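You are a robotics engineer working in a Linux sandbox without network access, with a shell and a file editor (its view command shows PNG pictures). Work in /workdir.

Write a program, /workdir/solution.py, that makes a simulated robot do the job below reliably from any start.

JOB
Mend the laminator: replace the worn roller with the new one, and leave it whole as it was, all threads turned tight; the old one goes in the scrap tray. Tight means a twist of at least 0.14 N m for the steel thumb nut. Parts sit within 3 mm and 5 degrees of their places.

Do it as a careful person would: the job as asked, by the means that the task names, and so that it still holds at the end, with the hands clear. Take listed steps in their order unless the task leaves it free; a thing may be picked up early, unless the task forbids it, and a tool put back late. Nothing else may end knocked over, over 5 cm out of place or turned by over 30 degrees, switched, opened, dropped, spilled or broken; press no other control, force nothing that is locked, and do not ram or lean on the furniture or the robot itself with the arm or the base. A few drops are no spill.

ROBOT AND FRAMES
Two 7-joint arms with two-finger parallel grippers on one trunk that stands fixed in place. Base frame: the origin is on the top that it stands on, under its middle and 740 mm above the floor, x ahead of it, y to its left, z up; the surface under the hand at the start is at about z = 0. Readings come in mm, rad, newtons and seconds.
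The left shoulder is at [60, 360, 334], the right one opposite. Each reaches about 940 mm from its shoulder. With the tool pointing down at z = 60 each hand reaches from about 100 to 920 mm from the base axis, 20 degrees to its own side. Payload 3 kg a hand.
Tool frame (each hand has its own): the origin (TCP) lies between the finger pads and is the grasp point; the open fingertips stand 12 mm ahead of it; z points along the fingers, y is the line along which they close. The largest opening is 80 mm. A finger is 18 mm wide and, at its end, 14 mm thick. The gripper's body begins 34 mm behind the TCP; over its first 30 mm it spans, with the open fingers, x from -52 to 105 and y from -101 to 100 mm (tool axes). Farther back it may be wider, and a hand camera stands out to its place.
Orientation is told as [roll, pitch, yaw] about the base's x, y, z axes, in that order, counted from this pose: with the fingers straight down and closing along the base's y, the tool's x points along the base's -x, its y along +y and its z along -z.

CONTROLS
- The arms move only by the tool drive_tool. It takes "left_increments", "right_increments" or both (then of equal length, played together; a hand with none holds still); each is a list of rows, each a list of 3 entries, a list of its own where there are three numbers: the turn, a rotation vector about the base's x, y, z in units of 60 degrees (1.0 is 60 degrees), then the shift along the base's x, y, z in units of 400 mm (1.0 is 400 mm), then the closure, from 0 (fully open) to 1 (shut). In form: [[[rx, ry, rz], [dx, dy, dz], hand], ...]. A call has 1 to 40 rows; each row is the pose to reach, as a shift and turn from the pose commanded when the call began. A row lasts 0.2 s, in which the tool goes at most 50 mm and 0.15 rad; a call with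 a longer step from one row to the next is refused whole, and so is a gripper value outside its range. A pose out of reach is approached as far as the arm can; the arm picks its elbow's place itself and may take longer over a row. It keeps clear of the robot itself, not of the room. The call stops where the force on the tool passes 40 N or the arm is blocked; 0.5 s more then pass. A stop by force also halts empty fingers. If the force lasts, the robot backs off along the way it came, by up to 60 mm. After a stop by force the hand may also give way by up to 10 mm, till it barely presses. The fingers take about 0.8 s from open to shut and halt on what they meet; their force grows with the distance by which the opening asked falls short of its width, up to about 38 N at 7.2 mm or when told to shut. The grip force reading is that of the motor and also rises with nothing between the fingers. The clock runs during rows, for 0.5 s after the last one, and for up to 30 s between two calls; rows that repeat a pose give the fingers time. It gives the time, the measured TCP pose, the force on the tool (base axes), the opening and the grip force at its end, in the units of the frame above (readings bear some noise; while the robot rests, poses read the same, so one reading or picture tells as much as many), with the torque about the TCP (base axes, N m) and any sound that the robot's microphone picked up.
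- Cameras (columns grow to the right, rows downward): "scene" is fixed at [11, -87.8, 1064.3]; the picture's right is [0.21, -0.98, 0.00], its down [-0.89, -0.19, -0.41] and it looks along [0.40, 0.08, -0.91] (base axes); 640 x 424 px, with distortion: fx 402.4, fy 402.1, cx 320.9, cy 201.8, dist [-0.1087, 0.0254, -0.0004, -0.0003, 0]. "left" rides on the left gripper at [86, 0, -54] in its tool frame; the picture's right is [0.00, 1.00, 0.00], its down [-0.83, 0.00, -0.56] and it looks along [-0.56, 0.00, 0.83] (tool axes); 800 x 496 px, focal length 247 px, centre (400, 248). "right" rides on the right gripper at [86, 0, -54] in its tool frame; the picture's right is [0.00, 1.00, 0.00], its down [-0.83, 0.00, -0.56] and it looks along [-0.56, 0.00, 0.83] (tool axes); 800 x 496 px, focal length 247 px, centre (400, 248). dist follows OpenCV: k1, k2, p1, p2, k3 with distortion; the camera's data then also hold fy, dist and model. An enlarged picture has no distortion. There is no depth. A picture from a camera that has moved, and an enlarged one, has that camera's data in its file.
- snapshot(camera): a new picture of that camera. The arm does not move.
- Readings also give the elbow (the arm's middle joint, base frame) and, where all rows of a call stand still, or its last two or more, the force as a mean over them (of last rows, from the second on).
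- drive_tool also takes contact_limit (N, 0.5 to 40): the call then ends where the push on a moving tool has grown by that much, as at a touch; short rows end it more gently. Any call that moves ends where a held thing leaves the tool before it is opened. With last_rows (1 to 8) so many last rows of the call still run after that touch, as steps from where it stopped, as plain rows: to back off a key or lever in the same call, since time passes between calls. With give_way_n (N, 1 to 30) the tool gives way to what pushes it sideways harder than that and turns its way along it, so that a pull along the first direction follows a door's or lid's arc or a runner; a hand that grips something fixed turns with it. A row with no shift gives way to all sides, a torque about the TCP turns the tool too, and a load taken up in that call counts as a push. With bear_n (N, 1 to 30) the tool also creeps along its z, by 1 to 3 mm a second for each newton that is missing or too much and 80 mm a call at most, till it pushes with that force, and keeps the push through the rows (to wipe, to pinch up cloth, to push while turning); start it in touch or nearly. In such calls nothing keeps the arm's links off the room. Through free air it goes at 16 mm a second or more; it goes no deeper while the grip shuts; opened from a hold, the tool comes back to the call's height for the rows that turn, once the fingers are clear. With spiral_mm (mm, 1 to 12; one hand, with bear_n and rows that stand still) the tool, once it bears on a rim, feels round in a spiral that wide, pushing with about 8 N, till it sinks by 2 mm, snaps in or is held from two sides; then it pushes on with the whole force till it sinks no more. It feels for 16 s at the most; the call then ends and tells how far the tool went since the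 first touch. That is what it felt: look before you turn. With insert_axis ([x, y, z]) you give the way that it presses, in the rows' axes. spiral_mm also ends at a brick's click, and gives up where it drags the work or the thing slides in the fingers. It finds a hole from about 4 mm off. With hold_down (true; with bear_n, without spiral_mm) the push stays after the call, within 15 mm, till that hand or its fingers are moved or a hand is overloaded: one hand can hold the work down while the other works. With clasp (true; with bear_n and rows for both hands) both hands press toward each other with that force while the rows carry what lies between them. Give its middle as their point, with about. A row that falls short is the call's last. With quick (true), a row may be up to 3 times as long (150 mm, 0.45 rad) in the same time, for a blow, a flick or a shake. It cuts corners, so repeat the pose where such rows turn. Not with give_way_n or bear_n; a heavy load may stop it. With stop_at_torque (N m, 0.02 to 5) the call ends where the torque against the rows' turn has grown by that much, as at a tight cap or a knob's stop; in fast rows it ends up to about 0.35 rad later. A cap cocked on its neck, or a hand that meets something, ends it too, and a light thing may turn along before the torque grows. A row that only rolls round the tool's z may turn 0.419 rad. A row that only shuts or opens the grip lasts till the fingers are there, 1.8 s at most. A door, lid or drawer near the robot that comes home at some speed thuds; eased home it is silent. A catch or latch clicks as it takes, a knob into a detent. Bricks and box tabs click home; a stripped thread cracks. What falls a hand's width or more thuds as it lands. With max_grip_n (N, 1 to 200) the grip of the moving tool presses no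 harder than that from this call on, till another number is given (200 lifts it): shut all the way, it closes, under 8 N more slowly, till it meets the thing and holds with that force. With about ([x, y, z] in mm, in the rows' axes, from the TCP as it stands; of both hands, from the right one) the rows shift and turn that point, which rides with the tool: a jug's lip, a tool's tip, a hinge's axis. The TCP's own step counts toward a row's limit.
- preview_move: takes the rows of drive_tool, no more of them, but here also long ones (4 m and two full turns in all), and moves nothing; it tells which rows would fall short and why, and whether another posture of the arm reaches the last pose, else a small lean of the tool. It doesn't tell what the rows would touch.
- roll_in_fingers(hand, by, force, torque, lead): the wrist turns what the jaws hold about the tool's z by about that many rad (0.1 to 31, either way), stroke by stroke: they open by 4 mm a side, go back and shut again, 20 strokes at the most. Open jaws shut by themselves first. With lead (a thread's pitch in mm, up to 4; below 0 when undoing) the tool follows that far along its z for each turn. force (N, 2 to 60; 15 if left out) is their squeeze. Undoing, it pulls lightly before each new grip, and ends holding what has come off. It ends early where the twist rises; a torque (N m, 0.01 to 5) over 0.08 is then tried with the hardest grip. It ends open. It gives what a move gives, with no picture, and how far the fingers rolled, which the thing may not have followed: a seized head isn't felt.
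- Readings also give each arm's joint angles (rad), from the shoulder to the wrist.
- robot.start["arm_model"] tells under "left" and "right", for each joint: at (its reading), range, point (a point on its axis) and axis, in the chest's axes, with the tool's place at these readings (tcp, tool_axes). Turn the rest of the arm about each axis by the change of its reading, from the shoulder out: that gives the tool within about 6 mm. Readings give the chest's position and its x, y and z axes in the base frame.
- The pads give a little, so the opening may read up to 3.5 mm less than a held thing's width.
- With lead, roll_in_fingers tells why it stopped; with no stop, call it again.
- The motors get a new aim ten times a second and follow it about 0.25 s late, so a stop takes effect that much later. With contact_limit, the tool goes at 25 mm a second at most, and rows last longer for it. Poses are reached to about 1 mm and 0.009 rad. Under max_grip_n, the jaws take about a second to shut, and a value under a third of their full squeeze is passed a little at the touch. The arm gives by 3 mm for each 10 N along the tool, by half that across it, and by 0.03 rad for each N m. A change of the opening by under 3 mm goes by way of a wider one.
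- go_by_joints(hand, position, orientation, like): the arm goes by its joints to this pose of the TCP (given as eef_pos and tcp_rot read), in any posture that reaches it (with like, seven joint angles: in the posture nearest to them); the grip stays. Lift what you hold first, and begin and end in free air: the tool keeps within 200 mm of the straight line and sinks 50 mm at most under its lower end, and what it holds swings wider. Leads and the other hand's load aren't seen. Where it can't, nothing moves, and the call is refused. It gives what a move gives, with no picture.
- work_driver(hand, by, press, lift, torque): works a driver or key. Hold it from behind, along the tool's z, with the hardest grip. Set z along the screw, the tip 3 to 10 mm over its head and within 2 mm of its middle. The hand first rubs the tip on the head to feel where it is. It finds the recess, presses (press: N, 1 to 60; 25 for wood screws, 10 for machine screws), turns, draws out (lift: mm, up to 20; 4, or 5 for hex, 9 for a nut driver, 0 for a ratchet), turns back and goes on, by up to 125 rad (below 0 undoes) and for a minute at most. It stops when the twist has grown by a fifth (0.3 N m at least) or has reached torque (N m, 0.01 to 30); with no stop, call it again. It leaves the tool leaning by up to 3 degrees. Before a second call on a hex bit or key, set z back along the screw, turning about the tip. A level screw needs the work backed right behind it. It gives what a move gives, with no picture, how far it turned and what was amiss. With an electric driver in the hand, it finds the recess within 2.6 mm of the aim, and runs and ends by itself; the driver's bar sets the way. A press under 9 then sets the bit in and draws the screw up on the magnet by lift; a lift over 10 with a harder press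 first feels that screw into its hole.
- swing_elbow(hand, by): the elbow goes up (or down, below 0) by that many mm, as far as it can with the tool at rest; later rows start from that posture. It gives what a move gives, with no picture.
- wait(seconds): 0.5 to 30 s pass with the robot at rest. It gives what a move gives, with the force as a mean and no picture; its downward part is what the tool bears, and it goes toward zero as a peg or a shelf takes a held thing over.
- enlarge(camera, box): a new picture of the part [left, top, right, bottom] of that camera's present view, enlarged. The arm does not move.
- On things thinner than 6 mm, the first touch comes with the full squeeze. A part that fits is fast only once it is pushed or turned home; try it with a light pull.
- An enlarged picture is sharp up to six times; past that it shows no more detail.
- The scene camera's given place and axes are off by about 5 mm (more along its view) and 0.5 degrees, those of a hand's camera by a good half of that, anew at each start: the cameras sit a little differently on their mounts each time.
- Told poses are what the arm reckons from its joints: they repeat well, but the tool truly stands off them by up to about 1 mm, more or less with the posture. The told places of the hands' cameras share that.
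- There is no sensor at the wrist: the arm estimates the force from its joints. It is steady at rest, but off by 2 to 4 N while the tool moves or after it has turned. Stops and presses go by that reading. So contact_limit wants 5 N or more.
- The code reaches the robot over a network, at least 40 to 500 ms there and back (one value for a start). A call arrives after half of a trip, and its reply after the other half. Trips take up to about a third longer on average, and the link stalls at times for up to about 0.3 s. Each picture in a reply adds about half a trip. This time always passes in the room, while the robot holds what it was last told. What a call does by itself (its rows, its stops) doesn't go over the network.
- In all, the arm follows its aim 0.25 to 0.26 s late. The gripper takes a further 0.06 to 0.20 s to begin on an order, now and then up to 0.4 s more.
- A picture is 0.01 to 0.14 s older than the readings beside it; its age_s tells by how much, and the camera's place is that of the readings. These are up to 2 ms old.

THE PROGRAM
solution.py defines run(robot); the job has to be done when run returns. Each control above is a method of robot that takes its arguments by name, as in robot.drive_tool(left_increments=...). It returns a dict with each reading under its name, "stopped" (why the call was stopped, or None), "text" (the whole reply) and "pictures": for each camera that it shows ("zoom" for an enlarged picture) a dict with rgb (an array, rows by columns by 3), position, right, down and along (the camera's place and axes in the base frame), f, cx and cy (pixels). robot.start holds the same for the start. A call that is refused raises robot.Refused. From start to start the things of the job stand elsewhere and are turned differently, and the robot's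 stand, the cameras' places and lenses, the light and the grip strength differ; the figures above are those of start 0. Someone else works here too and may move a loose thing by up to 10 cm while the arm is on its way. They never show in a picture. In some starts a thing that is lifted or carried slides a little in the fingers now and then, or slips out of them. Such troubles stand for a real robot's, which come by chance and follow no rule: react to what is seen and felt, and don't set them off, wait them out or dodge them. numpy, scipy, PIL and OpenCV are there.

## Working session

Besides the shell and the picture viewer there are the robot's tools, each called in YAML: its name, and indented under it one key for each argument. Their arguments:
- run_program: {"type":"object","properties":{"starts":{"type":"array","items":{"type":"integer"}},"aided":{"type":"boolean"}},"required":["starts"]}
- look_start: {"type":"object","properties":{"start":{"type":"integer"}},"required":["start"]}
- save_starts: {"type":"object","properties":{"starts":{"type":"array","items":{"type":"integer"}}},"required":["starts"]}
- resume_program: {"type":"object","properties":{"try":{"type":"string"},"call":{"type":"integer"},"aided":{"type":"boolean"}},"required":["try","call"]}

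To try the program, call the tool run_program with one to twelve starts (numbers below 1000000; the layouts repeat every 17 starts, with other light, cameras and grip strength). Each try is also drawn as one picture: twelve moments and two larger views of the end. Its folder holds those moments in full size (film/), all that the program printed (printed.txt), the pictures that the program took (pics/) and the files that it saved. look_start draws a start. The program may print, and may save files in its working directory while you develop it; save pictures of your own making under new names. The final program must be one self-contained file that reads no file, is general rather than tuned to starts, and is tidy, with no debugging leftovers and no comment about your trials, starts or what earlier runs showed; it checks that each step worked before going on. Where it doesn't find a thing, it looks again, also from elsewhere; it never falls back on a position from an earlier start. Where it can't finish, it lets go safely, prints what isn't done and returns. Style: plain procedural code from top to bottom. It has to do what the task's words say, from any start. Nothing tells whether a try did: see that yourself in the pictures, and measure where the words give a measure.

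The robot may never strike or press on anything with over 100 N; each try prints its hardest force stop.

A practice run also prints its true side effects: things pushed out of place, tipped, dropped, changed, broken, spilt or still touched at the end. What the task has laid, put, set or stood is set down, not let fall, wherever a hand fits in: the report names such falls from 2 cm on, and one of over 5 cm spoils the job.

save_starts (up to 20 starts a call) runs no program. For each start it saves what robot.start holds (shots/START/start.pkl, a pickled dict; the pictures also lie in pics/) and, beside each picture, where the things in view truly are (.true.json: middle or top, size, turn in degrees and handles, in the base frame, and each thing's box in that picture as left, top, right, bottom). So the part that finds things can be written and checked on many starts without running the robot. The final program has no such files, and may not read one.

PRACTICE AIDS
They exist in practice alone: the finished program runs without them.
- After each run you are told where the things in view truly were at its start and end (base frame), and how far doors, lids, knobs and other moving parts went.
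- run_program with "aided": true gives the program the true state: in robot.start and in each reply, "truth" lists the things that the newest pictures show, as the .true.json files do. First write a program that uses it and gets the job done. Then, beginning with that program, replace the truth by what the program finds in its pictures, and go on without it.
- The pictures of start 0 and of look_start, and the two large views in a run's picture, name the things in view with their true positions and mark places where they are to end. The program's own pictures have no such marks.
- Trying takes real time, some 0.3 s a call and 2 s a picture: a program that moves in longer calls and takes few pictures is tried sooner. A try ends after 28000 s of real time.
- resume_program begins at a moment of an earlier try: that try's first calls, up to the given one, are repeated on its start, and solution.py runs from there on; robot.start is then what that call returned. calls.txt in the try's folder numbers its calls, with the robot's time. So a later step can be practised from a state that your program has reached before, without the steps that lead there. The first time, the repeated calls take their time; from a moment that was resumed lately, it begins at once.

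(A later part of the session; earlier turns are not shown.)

```bash
cd /workdir && cat src/see.py
```

```text
# ---------------------------------------------------------------- seeing

def disc(radius, z, n=48):
    a = np.linspace(0, 2 * np.pi, n, endpoint=False)
    return np.c_[radius * np.cos(a), radius * np.sin(a), np.full(n, z)]


def block(length, width, height, bevel):
    corners = np.array([[x, y, z] for x in (-1, 1) for y in (-1, 1) for z in (-1, 1)])
    return np.concatenate([corners * (np.divide([length, width, height], 2) - bevel * (1 - face)) for face in np.eye(3)])


def roller_parts(tint):
    rubber = np.r_[disc(17, -59.5, 36), disc(17, 59.5, 36)][:, [2, 0, 1]]
    return [(rubber, tint)] + [(block(14, 38, 38, 1) + [x, 0, 0], DARK) for x in (-75, 75)]


# A picture's tones are the logarithms of red / green, blue / green and brightness, less those of the bench.
# A kind of thing has a size, a patch of telling tones to search for, and convex parts (corners, and the tint that
# is stronger inside than outside, or None for any edge) whose outlines give its exact pose. Its plain grip is a
# shift towards the camera, a height over its middle and a lean; other_grips add a tilt and serve in cramped places.
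# It goes into its seat from entry mm above, pressed with press N.
BLUE, YELLOW, RED, DARK = np.array([[0, 1, 0], [0.3, -1, 0], [1, 0, 0], [0, 0, -1]], float)
NUT = dict(size=(30, 30, 17), patch=(28, 28), tones=lambda r, b, v: (b - r < -0.11) & (np.abs(r) < 0.35) & (v > -0.9),
           parts=[(np.r_[disc(15, -8.5), disc(15, 7.9), disc(14.4, 8.5)], None), (disc(14.7, 8.4), None), (disc(4.1, 8.2), DARK)],
           turns=12, opening=48, width=29, entry=9, press=6,
           grip=(0, 6.5, 0, 0), other_grips=[(0, 8, lean, 0) for lean in (-0.25, 0.3, 0.6)])
BAR = dict(size=(226, 26, 14), patch=(226, 28), tones=lambda r, b, v: (b > 0.18) & (b - r > 0.15),
           parts=[(block(226, 26, 14, 1), BLUE)] + [(disc(5, 7, 32) + [x, 0, 0], -BLUE) for x in (-98, 98)],
           turns=2, opening=48, width=25.7, entry=31, press=8, grip=(10, 7.4, 0, 0),
           other_grips=[(shift, 9, lean, 0) for shift in (-70, -35, 0, 35, 70) for lean in (0, 0.3, 0.6)])
ROLLER = dict(size=(164, 38, 38), patch=(122, 34), tones=lambda r, b, v: (r > 0.5) & (b < -0.3 - 0.3 * r),
              parts=roller_parts(YELLOW), turns=2, opening=50, width=33.3, entry=37, press=10, grip=(0, 3, 0.14, 0),
              other_grips=[(shift, 3 + 15 * abs(tilt), lean, tilt) for shift in (-40, -20, 0, 20, 40)
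                           for lean in (0.14, 0.4, 0.65) for tilt in (-0.28, 0, 0.28)])
WORN = dict(ROLLER, tones=lambda r, b, v: (r > 0.2) & (r < 0.6) & (b < -0.2) & (b > -0.55), parts=roller_parts(None))
TRAY = dict(size=(230, 120, 35), patch=(230, 120), tones=lambda r, b, v: (r > 0.45) & (b > -0.3 - 0.15 * r),
            parts=[(block(230, 120, 35, 3), RED)])
MACHINE = dict(BAR, size=(250, 100, 14), patch=(160, 28), parts=BAR['parts'][:1] + [
    (corners + [x, 0, 15.5], tint) for corners, tint in NUT['parts'] for x in (-98, 98)])
NUT_TOPS = np.array([[98, 0, 24], [-98, 0, 24]], float)
FINGER = np.array([[x, y, z] for x in (-12, 12) for y, z in ((-1.5, 14), (16, 14), (-1.5, -12), (38, -34), (4, -34))])

# How far a pose may well be off, along (mm) and about (rad) the thing's own axes.
LEVEL = np.array([20, 20, 0.01, 1e-4, 1e-4, 0.2])
LOOSE = np.array([5, 3, 4, 0.02, 0.1, 0.05])


def as_view(picture, hand):
    """A hand camera's picture as tones, with the camera's corrected place and axes."""
    arm = S[hand]
    axes = np.array([picture[k] for k in ('right', 'down', 'along')], float).T
    light = np.log(cv2.GaussianBlur(picture['rgb'].astype(np.float32), (0, 0), 0.8) + 10)
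    tones = light @ np.array([[1, 0, 1 / 3], [-1, -1, 1 / 3], [0, 1, 1 / 3]], np.float32) - arm['bench_tones']
    view = remounted(dict(eye=np.array(picture['position'], float), axes=axes, f=picture['f'], tones=tones,
                          centre=np.array([picture['cx'], picture['cy']], float)), arm['mount'])
    view['open'] = np.zeros(tones.shape[:2], np.uint8)
    view['open'][3:min(int(project(view, arm['p'] + arm['R'] @ [22, 0, -33])[0][1]), len(tones) - 3), 3:-3] = 1
    for side in (-1, 1):
        finger = arm['p'] + (FINGER + [0, arm['width'] / 2, 0]) * [1, side, 1] @ arm['R'].T
        cv2.fillConvexPoly(view['open'], cv2.convexHull(project(view, finger)[0].round().astype(np.int32)), 0)
    return view


def remounted(view, error):
    return dict(view, eye=view['eye'] + view['axes'] @ error[:3], axes=view['axes'] @ turn(error[3:]))


def project(view, points):
    """Pixels of points, and the pixels per mm there."""
    d = (points - view['eye']) @ view['axes']
    scale = view['f'] / np.maximum(d[..., 2], 5)
    return view['centre'] + d[..., :2] * scale[..., None], scale


def in_sight(view, pixels):
    """Inside the picture and not behind the gripper."""
    return ndimage.map_coordinates(view['open'], [pixels[..., 1], pixels[..., 0]], order=0) > 0


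def tones_at(view, pixels):
    return cv2.remap(view['tones'], pixels.astype(np.float32), None, cv2.INTER_LINEAR, borderMode=cv2.BORDER_REPLICATE)


def search(view, kind, z, weights):
    """The best match for a kind of thing whose middle is at height z, over the map's cells that have a weight."""
    grain, half = CELL / 3, np.array(kind['patch']) / 2
    wanted = np.argwhere(weights > 0)
    if not len(wanted):
        return 0.0, None, None
    low, high = np.maximum(wanted.min(0) - int(half[0] / CELL) - 4, 0), wanted.max(0) + int(half[0] / CELL) + 5
    weights = np.kron(weights[low[0]:high[0], low[1]:high[1]], np.ones((3, 3)))
    x, y = (np.indices(weights.shape) - 1) * grain
    points = MAP[low[0], low[1]] + np.stack([x, y, 0 * x + z], -1)
    pixels = project(view, points + kind['size'][2] / 4 * UP)[0]
    match = (kind['tones'](*np.moveaxis(tones_at(view, pixels), -1, 0)) & in_sight(view, pixels)).astype(np.float32)
    side = np.arange(-int((half[0] + 40) / grain), int((half[0] + 40) / grain) + 1) * grain
    around = np.stack(np.meshgrid(side, side, indexing='ij'), -1)
    best = (-1.0, None, None)
    for yaw in np.radians(np.arange(0, 180, 4) if half[0] > half[1] else [0]):
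        out = (np.abs(around @ rot_z(yaw)[:2, :2]) - half).max(-1)
        patch, border = out < 0, (out > 9) & (out < 20)
        score = weights * cv2.filter2D(match, -1, patch / patch.sum() - border / border.sum(), borderType=cv2.BORDER_CONSTANT)
        if score.max() > best[0]:
            spots = points[score > score.max() - 0.003]
            best = (score.max(), spots[len(spots) // 2], rot_z(yaw))
    return best


def outline(view, corners, p, R):
    """Points of a convex part (in the thing's own axes) on its outline, their pixels, scales and outward normals."""
    pixels = project(view, p + corners @ R.T)[0]
    ring = cv2.convexHull(pixels.astype(np.float32), returnPoints=False)[:, 0]
    points, normals = [], []
    for i, j in zip(ring, np.roll(ring, -1)):
        n = 1 + int(norm(corners[j] - corners[i]) / 2.5)
        normal = (pixels[j] - pixels[i])[::-1] * [1, -1]
        normal *= np.sign(normal @ (pixels[i] - pixels.mean(0))) / (norm(normal) + 1e-9)
        points.extend(np.linspace(corners[i], corners[j], 2 * n + 1)[1::2])
        normals.extend([normal] * n)
    pixels, scale = project(view, p + np.array(points) @ R.T)
    seen = in_sight(view, pixels)
    return np.array(points)[seen], pixels[seen], scale[seen], np.array(normals)[seen]


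def contrast(view, pixels, across, tint):
    step = tones_at(view, pixels - across) - tones_at(view, pixels + across)
    return norm(step * [2, 2, 1]) if tint is None else step @ tint


def slide_into_place(view, parts, p, R, reach):
    """The level shift of up to reach mm that lays the outlines best on the picture's edges."""
    steps = np.linspace(-reach, reach, 25)
    shifts = np.stack(np.meshgrid(steps, steps, [0.0]), -1).reshape(-1, 3)
    score = -0.002 * norm(shifts)
    for corners, tint in parts:
        points, _, scale, normals = outline(view, corners, p, R)
        if len(points):
            pixels = project(view, p + points @ R.T + shifts[:, None])[0]
            across = normals * np.maximum(1.2, scale * reach / 12)[:, None]
            score += np.clip(contrast(view, pixels, across, tint), 0, 0.25).sum(1) / np.sqrt(len(points))
    return p + shifts[score.argmax()]


def fit(view, parts, p, R, slack, reach=8.0):
    """The pose that lays the parts' outlines on the picture's edges, and the share of them that lie on one."""
    start, change = slide_into_place(view, parts, p, R, reach), np.zeros(6)
    for span in (4.0, 2.5, 1.5, 1.0, 0.7):
        found, count = [np.zeros((0, 8))], 0
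        for corners, tint in parts:
            points, pixels, scale, normals = outline(view, corners, start + R @ change[:3], R @ turn(change[3:]))
            if len(points):
                t = np.linspace(-1, 1, 33)
                wide = np.maximum(span * scale, 2.5)[:, None] * normals
                across = normals * np.maximum(1.2, span * scale / 10)[:, None]
                edge = contrast(view, pixels[:, None] + t[:, None] * wide[:, None], across[:, None], tint)
                k = (edge * (1 - 0.4 * t ** 2)).argmax(1)
                sharp = (edge.max(1) > 0.05 + np.median(edge, 1).clip(0) / 2) & (np.abs(t[k]) < 1)
                found.append(np.c_[points, pixels + t[k, None] * wide, normals, scale][sharp])
                count += len(points)
        points, edges, normals, scale = np.split(np.concatenate(found), [3, 5, 7], 1)
        if len(points) < 20:
            return p, R, 0.0

        def misses(c):
            pixels = project(view, start + R @ c[:3] + points @ (R @ turn(c[3:])).T)[0]
            return ((pixels - edges) * normals).sum(1) / np.maximum(0.2 * span * scale[:, 0], 0.6)

        change = least_squares(lambda c: np.r_[np.arcsinh(misses(c)), c / slack], change, x_scale=slack, max_nfev=15).x
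    return start + R @ change[:3], R @ turn(change[3:]), (np.abs(misses(change)) < 3).sum() / count


def best_fit(view, parts, guesses, slack, reach=8.0):
    return max((fit(view, parts, p, R, slack, reach) for p, R in guesses), key=lambda found: found[2])


def look(robot, hand):
    return as_view(note(robot.snapshot(camera=hand))['pictures'][hand], hand)
```

```bash
cd /workdir && cat src/survey.py
```

```text
# ---------------------------------------------------------------- getting to know the bench

def gap_to(thing, points):
    """Level distance from points to the ground that a thing covers, below 0 inside."""
    out = np.abs((points - thing['p']) @ level(thing['R']))[..., :2] - np.divide(thing['kind']['size'][:2], 2)
    return norm(np.maximum(out, 0)) + np.minimum(out.max(-1), 0)


def lying():
    return [thing for thing in S['things'] if not thing['seated'] and thing['p'] is not None]


def park(robot, hand):
    """Raise the hand to where its camera overlooks the bench."""
    place = np.array([400, 330 * np.sign(S[hand]['shoulder'][1]), 520])
    if norm(S[hand]['p'] - place) > 10:
        travel(robot, hand, [(place, tool_axes(0, 0.55), None, 0)])


def spot(views, thing, radius=2000):
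    """Find a loose thing in the views, within radius of where it was; tells whether that worked."""
    kind, weights = thing['kind'], 1.0 * S['bench']
    if thing['p'] is not None:
        far = norm((MAP - thing['p'])[..., :2])
        weights *= (far < radius) * (1 - 0.15 * np.minimum(far / 150, 1))
    for other in [S['frame']] + lying():
        if other is not thing and other['kind'] is not TRAY and kind in (NUT, WORN):
            weights *= gap_to(other, MAP) > 8
    z = kind['size'][2] / 2
    for (score, p, R), view in sorted(((search(view, kind, z, weights), view) for view in views), key=lambda m: -m[0][0]):
        if score > 0.3:
            in_tray = kind is not TRAY and S['tray']['p'] is not None and gap_to(S['tray'], p) < 0
            p, R, support = fit(view, kind['parts'], p + 4 * in_tray * UP, R, LEVEL, 12)
            log('spot', thing['name'], 'score %.2f support %.2f' % (score, support), p, np.degrees(heading(R[:, 0])).round(1), truth_of(thing['name']))  # DEBUG
            if support > 0.5:
                thing.update(p=p, R=level(R) @ rot_z(np.pi * (R[:, 0] @ thing['R'][:, 0] < 0)))
                return True
        log('no spot', thing['name'], 'score %.2f' % score, p, truth_of(thing['name']))  # DEBUG
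    return False


def find(robot, thing):
    """Bring all loose things up to date from the parked cameras, and look from elsewhere if this one is missing."""
    views = [look(robot, hand) for hand in HANDS]
    seen = [other for other in S['things'] if not other['seated'] and spot(views, other)]
    if thing['seated'] or any(other is thing for other in seen):
        return
    middle = S['frame']['p'] if thing['p'] is None else thing['p']
    for x, y in ((0, 0), (-120, 150), (-120, -150), (60, 300), (60, -300)):
        place = middle * [1, 1, 0] + [x, y, 330]
        hand = min(HANDS, key=lambda h: abs(norm(place - S[h]['shoulder']) - 480))
        goals = [(place, tool_axes(yaw, 0.45), None, 0) for yaw in np.arange(6) * np.pi / 3]
        if np.isfinite(least_cost(hand, goals)):
            travel(robot, hand, goals)
            found = spot([look(robot, hand)], thing)
            park(robot, hand)
            if found:
                return
    raise Trouble('the %s is not to be seen' % thing['name'])


def map_bench(views):
    """Mark the bench and its bare parts."""
    bare = np.zeros(MAP_X.shape, bool)
    for view in views:
        pixels = project(view, MAP)[0]
        r, b, _ = np.moveaxis(tones_at(view, pixels), -1, 0)
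        bare |= in_sight(view, pixels) & (np.abs(b - r) < 0.11) & (np.abs(r) < 0.15)
    patches, count = ndimage.label(ndimage.binary_opening(ndimage.binary_closing(bare), iterations=2))
    bare = patches == 1 + np.bincount(patches.ravel(), minlength=count + 2)[1:].argmax()
    if bare.sum() * CELL ** 2 < 2e5:
        raise Trouble('the bench is not in sight')
    S['edges'] = back, right, left = np.percentile(MAP_X[bare], 99.5), *np.percentile(MAP_Y[bare], [0.3, 99.7])
    S['bare'], S['bench'] = bare, (MAP_X > -60) & (MAP_X < back) & (MAP_Y > right) & (MAP_Y < left)
    for hand in HANDS:
        S['bench'] &= norm((MAP - S[hand]['shoulder'])[..., :2]) > 100


def map_heights():
    """Give heights to the laminator, to the leaflet that leans behind it and to what lies beyond the bench."""
    frame, (back, right, left) = S['frame'], S['edges']
    along, across = np.abs(np.moveaxis((MAP - frame['p']) @ frame['R'], -1, 0))[:2]
    heights = np.select([along > 122, across < 18, (across < 41) & (along > 62)], [0, 125, 90], 0.0)
    tall = S['bench'] & ~S['bare'] & (MAP_X > frame['p'][0] + 55)
    for thing in lying():
        tall &= gap_to(thing, MAP) > 25
    patches, count = ndimage.label(ndimage.binary_opening(tall, iterations=3))
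    if count:
        leaflet = patches == 1 + np.bincount(patches.ravel())[1:].argmax()
        depths = [MAP @ rot_z(yaw)[:, 0] for yaw in np.radians(np.arange(-40, 41))]
        depth = max((d - d[leaflet].min() for d in depths), key=lambda d: (d[leaflet] < 16).sum())
        S['bench'] &= ~leaflet
        leaflet = ndimage.binary_dilation(leaflet, iterations=2)
        heights[leaflet] = np.clip(2.5 * (depth[leaflet] + 8), 0, 275)
    heights[MAP_Y > left] = 300
    heights[(MAP_X > back) | (MAP_Y < right)] = 900
    set_room(heights)


def survey(robot):
    """Park both hands, and find the bench, the laminator, the tray and the new roller."""
    set_room(np.select([(MAP_X > 780) | (np.abs(MAP_Y) > 660), MAP_X > 300], [900, 270], 130))
    for hand in sorted(HANDS, key=lambda h: -abs(S[h]['p'][1])):
        glide(robot, hand, S[hand]['p'] + 40 * UP, step=40)
        park(robot, hand)
    for hand in HANDS:
        view = look(robot, hand)
        near = MAP[(MAP_X[:, 0] > 150) & (MAP_X[:, 0] < 450)][:, np.abs(MAP_Y[0]) < 450]
        S[hand]['bench_tones'] = np.median(tones_at(view, project(view, near)[0]), (0, 1))
    for _ in range(3):
        views = [look(robot, hand) for hand in HANDS]
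        map_bench(views)
        (score, p, R), view = max(((search(v, MACHINE, 101, 1.0 * S['bench']), v) for v in views), key=lambda m: m[0][0])
        p, R, support = fit(view, MACHINE['parts'], p, R, LEVEL, 24)
        if score > 0.5 and support > 0.5:
            break
    else:
        raise Trouble('the laminator is not to be seen')
    S['frame'] = dict(kind=MACHINE, p=p, R=level(R))
    for thing in S['things']:
        if not thing['seated']:
            spot(views, thing)
    map_heights()


def nut_pixels(view):
    """Where the tops of the two seated nuts are in a view; NaN for one that is not seen well."""
    frame = S['frame']
    guesses = [(frame['p'] + z * UP, frame['R']) for z in (0, -6, 6, -12, 12)]
    p, R, _ = best_fit(view, MACHINE['parts'], guesses, LEVEL + [0, 0, 8, 0, 0, 0], 24)
    fits = [fit(view, NUT['parts'], top - 8.5 * UP, R, LEVEL + [0, 0, 4, 0, 0, 0]) for top in p + NUT_TOPS @ R.T]
    return [project(view, q + 8.5 * UP)[0] * (1 if support > 0.75 else np.nan) for q, _, support in fits]


def fit_mount(views, nuts):
    """The camera's error on its mount, the laminator's pose and the count of nuts' pixels that agree with them."""
    p, R = S['frame']['p'], S['frame']['R']
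    scale = np.array([3, 3, 6, 0.005, 0.005, 0.005, 20, 20, 0.05])

    def offsets(c):
        tops = p + [c[6], c[7], 0] + NUT_TOPS @ (R @ rot_z(c[8])).T
        return np.array([project(remounted(view, c[:6]), tops)[0] for view in views]) - nuts

    c = least_squares(lambda c: np.r_[np.arcsinh(np.nan_to_num(offsets(c)).ravel() / 0.5), c / scale],
                      np.zeros(9), x_scale=scale).x
    log('mount', c, 'res', norm(offsets(c)).ravel())  # DEBUG
    return c[:6], dict(kind=MACHINE, p=p + [c[6], c[7], 0], R=R @ rot_z(c[8])), (norm(offsets(c)) < 2).sum()


def calibrate(robot, hand):
    """Look at the two nuts from four sides, to learn how the camera sits and where this arm meets the laminator."""
    frame, views = S['frame'], []
    away = (frame['p'] - S[hand]['shoulder']) * [1, 1, 0]
    for height, first in ((114, 45), (135, 30), (160, 60)):
        place = frame['p'] + height * UP + away * max(0, 360 / norm(away) - 1)
        goals = [(place, frame['R'] @ tool_axes(np.radians(first + 90 * k)), None, 0) for k in range(4)]
        while np.isfinite(least_cost(hand, goals)):
            goals.pop(travel(robot, hand, goals))
            views.append(look(robot, hand))
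        if len(views) > 2:
            mount, seen, agreeing = fit_mount(views, np.array([nut_pixels(view) for view in views]))
            if agreeing >= 6:
                S[hand].update(mount=mount, frame=seen)
                log('MOUNT', hand, [a.tolist() for a in (mount, S[hand]['bench_tones'], seen['p'], seen['R'])])  # DEBUG
                return park(robot, hand)
    raise Trouble('the %s camera does not see the nuts well' % hand)
```

```bash
cd /workdir && cat src/task.py
```

```text
# ---------------------------------------------------------------- grips and places

def seat_pose(hand, thing):
    frame = S[hand]['frame']
    return frame['p'] + frame['R'] @ thing['seat'], frame['R']


def hover_over(p):
    return np.array([p[0], p[1], p[2] + 72 if p[2] < 60 else 174])


def cramp(thing, p, R):
    """A cost for fingers, or the hand's body, coming near other things on the way down to a pose on the bench."""
    if p[2] > 60:
        return 0.0
    middles = np.linspace(p, hover_over(p), 5)[:, None] + HAND_BALLS[:-2, :3] @ R.T
    tips = p + np.outer([-1, 1], R[:, 1]) * (thing['kind']['opening'] / 2 + 7)
    body, fingers = room_gap(middles), np.inf
    for other in [S['frame']] + [other for other in lying() if other is not thing]:
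        over = middles[..., 2] - other['kind']['size'][2]
        body = np.minimum(body, np.hypot(gap_to(other, middles).clip(0), over.clip(0)))
        gaps = gap_to(other, tips)
        fingers = min(fingers, (np.abs(gaps) if other['kind'] is TRAY else gaps).min())
    body = (body - HAND_BALLS[:-2, 3]).min()
    return np.inf if body < 4 else 0.5 * max(0, 12 - body) + 2 * max(0, 16 - fingers)


def grip_pose(p, yaw, grip):
    shift, height, lean, tilt = grip
    return p + rot_z(yaw) @ turn([tilt, 0, 0]) @ [-shift, 0, height], tool_axes(yaw, lean, tilt)


def grip_goals(thing, p, R, grips):
    """Goals over a thing lying at this pose, from which these grips can be taken, and the grip of each."""
    kind, goals, used = thing['kind'], [], []
    for grip in grips:
        oddness = np.abs(np.subtract(grip, kind['grip'])) @ [0.08, 0, 8, 14]
        for yaw in heading(R[:, 0]) + 2 * np.pi * np.arange(kind['turns']) / kind['turns']:
            tcp, axes = grip_pose(p, yaw, grip)
            cost = oddness + cramp(thing, tcp, axes)
            if cost < 60:
                goals.append((hover_over(tcp), axes, tcp, cost))
                used.append((yaw, grip))
    return goals, used


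def plain_cost(hand, thing, poses):
    return least_cost(hand, [goal for p, R in poses for goal in grip_goals(thing, p, R, [thing['kind']['grip']])[0]])


def free_poses(thing, start, hands):
    """Some poses for the thing on bare bench, near start and in easy reach of these hands."""
    half = thing['kind']['size'][0] / 2 - 15
    free = S['bare'] & S['bench'] & (MAP_X > 90) & (S['heights'] == 0)
    for other in [S['frame']] + [other for other in lying() if other is not thing]:
        free &= gap_to(other, MAP) > 0
    space = CELL * ndimage.distance_transform_edt(free)
    reach = [norm((MAP - S[hand]['shoulder'])[..., :2]) for hand in hands]
    base = norm((MAP - start)[..., :2]) / 100 + sum((np.maximum(0, np.abs(r - 490) - 110) / 35) ** 2 for r in reach)
    yaws = np.arange(6) * np.pi / 6 if half else [0.0]
    costs = []
    for yaw in yaws:
        line = MAP + np.linspace(-half, half, 5)[:, None, None, None] * rot_z(yaw)[:, 0]
        gap = ndimage.map_coordinates(space, np.moveaxis(line - MAP[0, 0], -1, 0)[:2] / CELL, order=1).min(0)
        costs.append(np.where(gap > 45, base + (np.maximum(0, 100 - gap) / 20) ** 2, np.inf))
    costs, poses = np.array(costs), []
    while len(poses) < (8 if half else 4) and np.isfinite(costs.min()):
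        k, i, j = np.unravel_index(costs.argmin(), costs.shape)
        poses.append((MAP[i, j] + thing['kind']['size'][2] / 2 * UP, rot_z(yaws[k])))
        costs[k, norm(MAP - MAP[i, j]) < 70] = np.inf
    return poses


def tray_poses():
    p, R = S['tray']['p'] * [1, 1, 0] + 23 * UP, S['tray']['R']
    return [(p + R @ [x, y, 0], R) for x, y in ((0, 0), (-15, 10), (15, 10), (-15, -10), (15, -10))]


# ---------------------------------------------------------------- taking and putting

def move_to(robot, hand, p, R=None, **options):
    """Glide to a pose, and make sure of having arrived."""
    reply = glide(robot, hand, p, R, **options)
    if 'left the tool' in (reply['stopped'] or '') or norm(S[hand]['p'] - p) > 3.5:
        raise Trouble('the %s hand fell short: %s' % (hand, reply['stopped']))


def holding(hand, thing):
    return S[hand]['closure'] == 1 and abs(S[hand]['width'] - thing['kind']['width']) < 3


def take_up(hand, thing, p, R):
    """Note that the hand holds the thing, which is at this pose."""
    arm, (length, _, height) = S[hand], thing['kind']['size']
    offset, axes = (p - arm['p']) @ arm['R'], arm['R'].T @ R
    line = offset + np.linspace(-1, 1, 5)[:, None] * (length / 2 - 15) * axes[:, 0]
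    arm.update(holds=thing, offset=offset, axes=axes, load=np.c_[line, np.full(5, 9 + height / 2)])
    thing.update(seated=False, p=p, R=level(R))


def look_in_hand(robot, hand):
    """See how the held thing sits in the fingers now; gives its pose."""
    arm = S[hand]
    thing, view = arm['holds'], look(robot, hand)
    if not holding(hand, thing):
        raise Trouble('the %s has left the fingers' % thing['name'])
    guesses = [(arm['p'] + arm['R'] @ rot_y(a) @ arm['offset'], arm['R'] @ rot_y(a) @ arm['axes']) for a in (0, -0.07, 0.07, -0.15, 0.15)]
    p, R, support = best_fit(view, thing['kind']['parts'], guesses, LOOSE, 6)
    log('in hand', thing['name'], 'support %.2f' % support, p, 'moved', (p - arm['p']) @ arm['R'] - arm['offset'], np.degrees(turn_of(arm['R'].T @ R @ arm['axes'].T)), truth_of(thing['name']))  # DEBUG
    if support > 0.5:
        take_up(hand, thing, p, R)
    return support > 0.5


def centre_on_stud(robot, hand, nut):
    """Set the open fingers upright round a nut on its stud, at the height at which it is seen."""
    p, R = seat_pose(hand, nut)
    guesses = [(p + z * UP, R) for z in (0, 3, 6, 9)]
    seen, _, support = best_fit(look(robot, hand), NUT['parts'], guesses, np.array([0.4, 0.4, 4, 1e-4, 1e-4, 1e-4]), 0.5)
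    log('on stud', 'support %.2f' % support, seen - p, S[hand]['p'] - p, truth_of('nut'))  # DEBUG
    if support < 0.5:
        raise Trouble('the %s is not on its stud' % nut['name'])
    nut['p'] = np.r_[p[:2], seen[2]]
    S[hand]['closure'] = 1 - NUT['opening'] / 80
    glide(robot, hand, *grip_pose(nut['p'], heading(-S[hand]['R'][:, 0]), NUT['grip']))


def roll_until(robot, hand, nut, way, end, **options):
    """Turn a nut on its stud, down (way 1) or up (-1), till the turning stops for the given reason."""
    for _ in range(8):
        if S[hand]['width'] > 36:
            centre_on_stud(robot, hand, nut)
        reply = note(robot.roll_in_fingers(hand=hand, by=31 * way, force=20, lead=1.25 * way, **options))
        log('roll', hand, S[hand]['p'], S[hand]['width'], reply.get('fingers rolled'), reply['stopped'], reply['clock'])  # DEBUG
        if end in (reply['stopped'] or ''):
            return
    raise Trouble('the %s does not follow the turning' % nut['name'])


def come_to_grip(robot, hand, thing, grips):
    """Bring the open fingers down round a thing, watching that it stays where it is."""
    kind = thing['kind']
    if thing['seated']:
        thing['p'], thing['R'] = seat_pose(hand, thing)
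    for _ in range(4):
        before = dict(thing)
        goals, used = grip_goals(thing, thing['p'], thing['R'], grips)
        yaw, grip = used[travel(robot, hand, goals)]
        if not thing['seated'] and not spot([look(robot, hand)], thing, 130):
            raise Trouble('the %s is not where it was' % thing['name'])
        if kind is NUT:
            thing['R'] = before['R']
        if norm(thing['p'] - before['p']) < 10 and thing['R'][:, 0] @ before['R'][:, 0] > 0.995:
            break
    else:
        raise Trouble('the %s does not lie still' % thing['name'])
    p, R = grip_pose(thing['p'], yaw + heading(before['R'].T @ thing['R'][:, 0]), grip)
    S[hand]['closure'] = 1 - kind['opening'] / 80
    move_to(robot, hand, hover_over(p), R)
    move_to(robot, hand, p, R, step=10, contact_limit=12)
    if not thing['seated']:
        seen, _, support = fit(look(robot, hand), kind['parts'], thing['p'], thing['R'], LEVEL, 6)
        log('at grip', thing['name'], 'support %.2f' % support, seen, seen - thing['p'], truth_of(thing['name']))  # DEBUG
        if support < 0.45 or norm(seen - thing['p']) > 4:
            raise Trouble('the %s is not between the fingers' % thing['name'])


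def pick_up(robot, hand, thing, grips):
    arm = S[hand]
    come_to_grip(robot, hand, thing, grips)
    offset = (thing['p'] - arm['p']) @ arm['R'] * [1, 0, 1]
    if thing['kind'] is NUT and thing['seated']:
        roll_until(robot, hand, thing, -1, 'come off')
    jaws(robot, hand, 0, max_grip_n=200)
    if not holding(hand, thing):
        raise Trouble('the fingers did not get the %s' % thing['name'])
    take_up(hand, thing, arm['p'] + arm['R'] @ offset, level(arm['R']) if thing['kind'] is NUT else thing['R'])
    move_to(robot, hand, hover_over(arm['p']), step=8)


def tool_for(hand, p, R):
    """The tool's pose that gives the held thing this pose."""
    axes = R @ S[hand]['axes'].T
    return p - axes @ S[hand]['offset'], axes


def carry_over(robot, hand, poses):
    """Carry the held thing over one of these poses, turned any way that looks the same; gives the pose chosen."""
    thing = S[hand]['holds']
    turns = thing['kind']['turns']
    poses = [(p, R @ rot_z(2 * np.pi * k / turns), 0.3 * rank) for rank, (p, R) in enumerate(poses) for k in range(turns)]
    tools = [tool_for(hand, p, R) for p, R, _ in poses]
    goals = [(hover_over(p), R, p, cramp(thing, p, R) + pose[2]) for (p, R), pose in zip(tools, poses)]
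    return poses[travel(robot, hand, goals)][:2]


def release(robot, hand, p, R):
    """Open the fingers round a thing that now rests at this pose."""
    thing = S[hand]['holds']
    thing.update(p=p, R=level(R))
    S[hand]['holds'] = None
    jaws(robot, hand, thing['kind']['opening'])


def rise(robot, hand):
    p = S[hand]['p']
    glide(robot, hand, np.maximum(p, hover_over(p)), step=15)
    if S[hand]['holds'] is None:
        jaws(robot, hand, 80)


def lay_down(robot, hand, p, R):
    """Set the held thing down from over this pose, and see that it lies there."""
    thing = S[hand]['holds']
    look_in_hand(robot, hand)
    tcp, axes = tool_for(hand, p, R)
    move_to(robot, hand, hover_over(tcp), axes)
    move_to(robot, hand, tcp - 0.5 * UP, axes, step=8, contact_limit=8)
    release(robot, hand, p, R)
    rise(robot, hand)
    if not spot([look(robot, hand)], thing, 130):
        raise Trouble('the %s is not where it was set down' % thing['name'])


def put_on_bench(robot, hand, hands):
    thing = S[hand]['holds']
    p, R = carry_over(robot, hand, free_poses(thing, S[hand]['p'], {hand, *hands}))
    try:
        lay_down(robot, hand, p, R)
    except Trouble:
        S['bare'] &= norm((MAP - p)[..., :2]) > 30
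        raise


def put_in_tray(robot, hand):
    thing, tray = S[hand]['holds'], S['tray']
    for _ in range(4):
        before = dict(tray)
        p, R = carry_over(robot, hand, tray_poses())
        if not spot([look(robot, hand)], tray, 150):
            raise Trouble('the tray is not where it was')
        if norm(tray['p'] - before['p']) < 10 and tray['R'][:, 0] @ before['R'][:, 0] > 0.995:
            break
    lay_down(robot, hand, p, R)
    if not in_tray(thing):
        raise Trouble('the %s is not inside the tray' % thing['name'])


def in_tray(thing):
    return not thing['seated'] and gap_to(S['tray'], thing['p'] + np.outer([-75, 75], thing['R'][:, 0])).max() < -10


def put_in_seat(robot, hand):
    """Feel the held thing down into its seat in the laminator, and let go of it there."""
    arm, thing = S[hand], S[hand]['holds']
    kind, (p, R) = thing['kind'], seat_pose(hand, thing)
    p, R = carry_over(robot, hand, [(p + 7.5 * (kind is NUT) * UP, R)])
    for _ in range(3):
        if not look_in_hand(robot, hand):
            raise Trouble('the %s sits askew in the fingers' % thing['name'])
        tcp, axes = tool_for(hand, p, R)
        move_to(robot, hand, hover_over(tcp), axes)
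        move_to(robot, hand, tcp + kind['entry'] * UP, axes, step=10, contact_limit=12)
        reply = note(robot.drive_tool(**{hand + '_increments': [[[0, 0, 0], [0, 0, 0], 1]] * 5},
                                      bear_n=kind['press'], spiral_mm=5, insert_axis=[0, 0, -1]))
        log('feel', thing['name'], arm['p'] - tcp, arm['force'], arm['width'], [v for k, v in reply.items() if 'spiral' in k or 'felt' in k], reply['stopped'], reply['clock'])  # DEBUG
        if holding(hand, thing) and arm['p'][2] - tcp[2] < 2.5:
            release(robot, hand, arm['p'] + arm['R'] @ arm['offset'], R)
            thing['seated'] = True
            return
        move_to(robot, hand, hover_over(arm['p']), step=8)
    raise Trouble('the %s does not go into its seat' % thing['name'])


def screw_down(robot, hand, nut):
    """Turn a nut that rests on its stud down and tight, and measure the twist that it stands."""
    arm = S[hand]
    roll_until(robot, hand, nut, 1, 'torque asked', torque=0.25)
    jaws(robot, hand, 0, max_grip_n=200)
    resting = note(robot.wait(seconds=0.5))[hand + '_wrist_torque'][2]
    glide(robot, hand, R=rot_z(-0.06) @ arm['R'])
    twist = note(robot.wait(seconds=0.5))[hand + '_wrist_torque'][2] - resting
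    log('twist', resting, twist, arm['p'])  # DEBUG
    jaws(robot, hand, NUT['opening'])
    if twist < 0.2:
        raise Trouble('the nut stands a twist of only %.2f N m' % twist)


def seen_seated(robot, hand, thing):
    """Look down on the thing's seat, and tell whether it is in there."""
    p, R = seat_pose(hand, thing)
    seen, axes, support = fit(look(robot, hand), thing['kind']['parts'], p, R, LOOSE, 4)
    log('seated?', thing['name'], 'support %.2f' % support, seen - p, np.degrees(turn_of(R.T @ axes)), truth_of(thing['name']))  # DEBUG
    return support > 0.5 and norm(seen - p) < 3.5 and (thing['kind'] is NUT or axes[:, 0] @ R[:, 0] > 0.999)


# ---------------------------------------------------------------- the job

def attempt(robot, thing, target):
    """One go at bringing a thing to the 'bench', the 'tray' or its 'seat'; tells whether it is there now."""
    kind = thing['kind']
    find(robot, thing)
    if target == 'tray' and S['tray']['p'] is None:
        find(robot, S['tray'])
    if (target == 'bench' and not thing['seated']) or (target == 'tray' and in_tray(thing)):
        return True
    there = {hand: 0 if target == 'bench' else plain_cost(hand, thing, tray_poses() if target == 'tray' else [seat_pose(hand, thing)])
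             for hand in HANDS}
    here = {hand: plain_cost(hand, thing, [seat_pose(hand, thing) if thing['seated'] else (thing['p'], thing['R'])]) for hand in HANDS}
    hand, taker = min(HANDS, key=lambda h: here[h] + there[h]), min(HANDS, key=there.get)
    log('STEP', thing['name'], target, A(*here.values()), A(*there.values()), hand)  # DEBUG
    if here[hand] > 25 or there[hand] > there[taker] + 12:
        grips = [kind['grip']] + ([] if thing['seated'] else kind['other_grips'])
        goals = grip_goals(thing, *(seat_pose(hand, thing) if thing['seated'] else (thing['p'], thing['R'])), grips)[0]
        hand = min(HANDS, key=lambda h: least_cost(h, goals))
        pick_up(robot, hand, thing, grips)
        put_on_bench(robot, hand, [taker])
        return target == 'bench'
    pick_up(robot, hand, thing, [kind['grip']])
    if target == 'bench':
        put_on_bench(robot, hand, [])
    elif target == 'tray':
        put_in_tray(robot, hand)
    else:
        put_in_seat(robot, hand)
        if kind is NUT:
            screw_down(robot, hand, thing)
        rise(robot, hand)
        if not seen_seated(robot, hand, thing):
            raise Trouble('the %s does not sit in its place' % thing['name'])
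    return True


def clear_hands(robot):
    """Set down what a hand still holds, and park both."""
    note(robot.wait(seconds=0.5))
    for hand in HANDS:
        arm = S[hand]
        for _ in range(3):
            if arm['width'] < 8:
                arm['holds'] = None
            if arm['holds'] is None and arm['width'] < 40:
                jaws(robot, hand, arm['width'] + 18)
            if clearance(hand, arm['q'][None])[0] < 4:
                rise(robot, hand)
            try:
                if arm['holds'] is not None:
                    put_on_bench(robot, hand, [])
                if arm['closure']:
                    jaws(robot, hand, 80)
                park(robot, hand)
                break
            except Trouble as trouble:
                print('While clearing the hands:', trouble)


def bring(robot, thing, target):
    for _ in range(6):
        try:
            done = attempt(robot, thing, target)
        except Trouble as trouble:
            print('Trying again:', trouble)
            log('TROUBLE', trouble, truth_now(robot))  # DEBUG
            done = False
        clear_hands(robot)
        if done:
            return
    raise Trouble('the %s could not be brought to the %s' % (thing['name'], target))


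def new_thing(name, kind, seat=None, seated=False):
    return dict(name=name, kind=kind, seat=seat, seated=seated, p=None, R=np.eye(3))


def run(robot):
    robot = spy(robot)  # DEBUG
    read_arms(robot.start)
    S['tray'] = new_thing('tray', TRAY)
    new, worn = new_thing('new roller', ROLLER, -26 * UP), new_thing('worn roller', WORN, -26 * UP, True)
    bar = new_thing('bar', BAR, 0 * UP, True)
    nuts = [new_thing(name, NUT, top - 8.5 * UP, True) for name, top in zip(('first nut', 'second nut'), NUT_TOPS)]
    S['things'] = [S['tray'], new, worn, bar] + nuts
    steps = [(nuts[0], 'bench'), (nuts[1], 'bench'), (bar, 'bench'), (worn, 'tray'),
             (new, 'seat'), (bar, 'seat'), (nuts[0], 'seat'), (nuts[1], 'seat')]
    try:
        survey(robot)
        for hand in HANDS:
            calibrate(robot, hand)
        while steps:
            bring(robot, *steps[0])
            steps.pop(0)
        print('Done.')
    except Trouble as trouble:
        print('Stopped: %s. Not done: %s.' % (trouble, ', '.join('%s to the %s' % (t['name'], to) for t, to in steps)))
        clear_hands(robot)
```

```bash
cd /workdir && cat src/dbg.py tl.py build.sh; ls; ls runs; nproc
```

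```text
np.set_printoptions(suppress=True, precision=2, linewidth=200)
def log(*a):
    with open('log.txt', 'a') as f: print(*a, file=f)
def short(r, skip='left_'):
    return '; '.join(l for l in r['text'].split('\n') if not l.startswith((skip, 'chest'))).replace('left_','').replace('right_','')
def tr(robot, names=('nut',), cam='scene'):
    out = []
    for t in robot.snapshot(camera=cam).get('truth', []):
        if any(n in t['name'] for n in names): print('   T', t['name'], t.get('centre'), t['yaw'], t.get('tilt'), t.get('foot_top_z')); out.append(t)
    return out
def proj(c, P):
    d = np.asarray(P, float) - c['position']
    z = d @ c['along']
    return np.stack([c['cx'] + c['f'] * (d @ c['right']) / z, c['cy'] + c['f'] * (d @ c['down']) / z], -1)
def shot(robot, h, *zz):
    c = robot.snapshot(camera=h)['pictures'][h]
    for P, rad in zz:
        u = proj(c, P); r = rad * c['f'] / np.linalg.norm(np.array(P) - c['position'])
        box = [int(max(0, u[0] - r)), int(max(0, u[1] - r * .62)), int(min(c['rgb'].shape[1], u[0] + r)), int(min(c['rgb'].shape[0], u[1] + r * .62))]
        try: robot.enlarge(camera=h, box=box)
        except robot.Refused as e: print(e)
A = lambda *a: np.array(a, float)
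rad = np.radians
def resume(robot):
    r = robot.wait(seconds=0.5); r['arm_model'] = M
    read_arms(r)
def true_room(L):
    mid = A(*L['pressure bar'][0]) * [1, 1, 0]
    def box(c, yaw, hx, hy):
        d = (MAP - A(*c) * [1, 1, 0]) @ rot_z(rad(yaw))
        return (np.abs(d[..., 0]) < hx) & (np.abs(d[..., 1]) < hy), d
    H = np.zeros(MAP_X.shape)
    H[box(*L['scrap'], 118, 63)[0]] = 36
    H[box(mid, 90, 118, 40)[0]] = 90
    H[box(mid, 90, 116, 16)[0]] = 125
    m, d = box(*L['leaflet'], 214, 100)
    H[m] = np.minimum(270, 2.5 * (d[..., 1] + 100))[m]
    H[MAP_Y > mid[1] + 650] = 300
    H[(MAP_Y < mid[1] - 650) | (MAP_X > mid[0] + 464)] = 900
    set_room(H)
    return mid
ROLLER_LOAD = np.array([[x, 0, 3, 26.] for x in (-62, -30, 30, 62)])

TRUTH = {}
def fmt(t): return '%s %s y%s t%s z%s' % (t['name'][:6], [round(a) for a in t.get('centre', t.get('top'))], t['yaw'], t.get('tilt'), t.get('foot_top_z'))
def truth_of(name):
    key = 'nut' if 'nut' in name else {'tray': 'scrap', 'new roller': 'roller', 'bar': 'pressure'}.get(name, name)
    return '|T ' + '; '.join(fmt(t) for t in TRUTH.get('last', []) if (key in t['name'] if key == 'nut' else t['name'].startswith(key)))
def truth_now(robot):
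    return '|T ' + '; '.join(fmt(t) for t in robot.snapshot(camera='scene').get('truth', []) if 'leaf' not in t['name']) if 'last' in TRUTH else ''
class spy:
    def __init__(self, robot): self.r, self.n = robot, 0
    def __getattr__(self, k):
        f = getattr(self.r, k)
        if k in ('start', 'Refused'): return f
        def g(**a):
            r = f(**a); self.n += 1
            if k == 'snapshot':
                if 'truth' in r: TRUTH['last'] = r['truth']
                log('pic', self.n, a['camera'], 'w', r.get(a['camera'] + '_width'))
            for kk, v in r.items():
                if 'sound' in kk and v: log('SOUND', self.n, v)
            return r
        return g
import json,glob,pickle,time,sys,os
for f in ('arm','move','see','survey','task','dbg'):
    if os.path.exists(f'src/{f}.py'): exec(open(f'src/{f}.py').read())
from lay import LAY
def load(f):
    c=json.load(open(f[:-4]+'.json')); c={k:(np.array(v) if isinstance(v,list) else v) for k,v in c.items()}
    c['rgb']=cv2.imread(f)[...,::-1].copy(); return c
def sample(c,P):
    u=proj(c,P).astype(np.float32)
    return cv2.remap(c['rgb'],u[...,0],u[...,1],cv2.INTER_LINEAR)
def survey_pics(d):
    return [load(sorted(glob.glob(f'{d}/pics/*_{h}.png'))[1]) for h in HANDS]
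def start_of(d): return int(d.split('start')[-1])
def setup(d):
    read_arms(pickle.load(open(f'shots/{start_of(d)%17}/start.pkl','rb')))
    vs=[]
    for h,c in zip(HANDS,survey_pics(d)):
        S[h]['bench_tones']=np.zeros(3,np.float32); v=view_of(c,h)
        near=MAP[(MAP_X[:,0]>150)&(MAP_X[:,0]<450)][:,np.abs(MAP_Y[0])<450]
        S[h]['bench_tones']=np.median(tones_at(v,project(v,near)[0]),(0,1)).astype(np.float32)
        vs.append(view_of(c,h))
    return vs
def draw(c,v,parts,p,R,im=None):
    im=c['rgb'][...,::-1].copy() if im is None else im
    for k,t in parts:
        for u in outline(v,k,p,R)[1]: cv2.circle(im,tuple(int(round(a*16)) for a in u),14,(0,255,0),-1,cv2.LINE_AA,4)
    return im
def yaw_err(R,y): return (np.degrees(heading(R[:,0]))-y+90)%180-90

CAM_AX=np.array([[0,1,0],[-0.8277,0,-0.5612],[-0.5612,0,0.8277]]).T
def view_of(c,h,w=80):
    R=np.array([c['right'],c['down'],c['along']]).T@np.linalg.inv(CAM_AX)
    S[h].update(R=R,p=c['position']-R@[86,0,-54],width=w)
    return as_view(c,h)
def show(c,v,things=(),sc=1):
    im=c['rgb'][...,::-1].copy()
    cs,_=cv2.findContours(v['open'],cv2.RETR_LIST,cv2.CHAIN_APPROX_NONE); cv2.drawContours(im,cs,-1,(0,0,255),1)
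    im=cv2.resize(im,None,fx=sc,fy=sc,interpolation=cv2.INTER_CUBIC)
    for parts,p,R in things:
        for k,t in parts:
            for u in outline(v,k,p,R)[1]: cv2.circle(im,tuple(int(round(((a+.5)*sc-.5)*16)) for a in u),14,(0,255,0),-1,cv2.LINE_AA,4)
    return im
import re
def events(d,*keys):
    """(picture file, hand, width, log line) for log lines that start with one of keys"""
    out=[]; last=None
    files=sorted(f for f in glob.glob(d+'/pics/*.png') if not os.path.basename(f).startswith('000'))
    n=-1
    for l in open(d+'/log.txt'):
        if l.startswith('pic '):
            n+=1; a=l.split(); last=(files[n],a[2],float(a[4]) if a[4]!='None' else 80)
            assert a[2] in files[n]
        elif l.startswith(keys): out.append(last+(l.strip(),))
    return out
def nums(s): return np.array([float(x) for x in re.findall(r'-?\d+\.?\d*(?:e-?\d+)?',s)])
def restore(d):
    read_arms(pickle.load(open(f'shots/{start_of(d)%17}/start.pkl','rb')))
    L=[l for l in open(d+'/log.txt') if l.startswith('MOUNT')]
    if L:
        for l in L:
            h,v=l.split(None,2)[1:]; v=json.loads(v); S[h].update(mount=A(*v[0]),bench_tones=np.array(v[1],np.float32),frame=dict(kind=MACHINE,p=A(*v[2]),R=np.array(v[3])))
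        return
    cache=d+'/cal.pkl'
    if not os.path.exists(cache):
        vs=setup(d); P=A(*LAY[start_of(d)%17]['pressure bar'][0]); S['frame']=dict(kind=MACHINE,p=P,R=rot_z(-np.pi/2)); o={}
        for h in HANDS:
            views=[view_of(load(f),h) for f in sorted(glob.glob(f'{d}/pics/*_{h}.png'))[3:7]]
            m,fr,n=fit_mount(views,np.array([nut_pixels(v) for v in views])); o[h]=dict(mount=m,frame=dict(p=fr['p'],R=fr['R']),bench_tones=S[h]['bench_tones'])
        pickle.dump(o,open(cache,'wb'))
    for h,v in pickle.load(open(cache,'rb')).items(): S[h].update(v)
def log(*a): pass
#!/bin/sh
# dev build with debug helpers
cd /workdir && cat src/arm.py src/move.py src/see.py src/survey.py src/task.py src/dbg.py > solution.py && python3 -c "import solution"
build.sh
kin.py
lay.py
lib0.py
m0.py
mont.py
old
pics
runs
shots
solution.py
src
start0
t1.py
t10.py
t11.py
t12.py
t13.py
t2.py
t3.py
t4.py
t5.py
t6.py
t7.py
t8.py
t9.py
tl.py
v
002_start0
003_start0
004_start0
005_start0
006_start0
007_start0
008_start0
009_start0
010_start0
011_start1
012_start0
012_start2
012_start4
012_start8
013_start0
014_start0
015_start0
016_start0
017_start0
018_start0
019_start0
020_start0
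021_start0
022_start17
022_start18
022_start19
022_start20
022_start21
022_start22
022_start23
022_start24
022_start25
023_start0
023_start18
023_start26
023_start28
024_start0
024_start18
024_start26
024_start28
2
```

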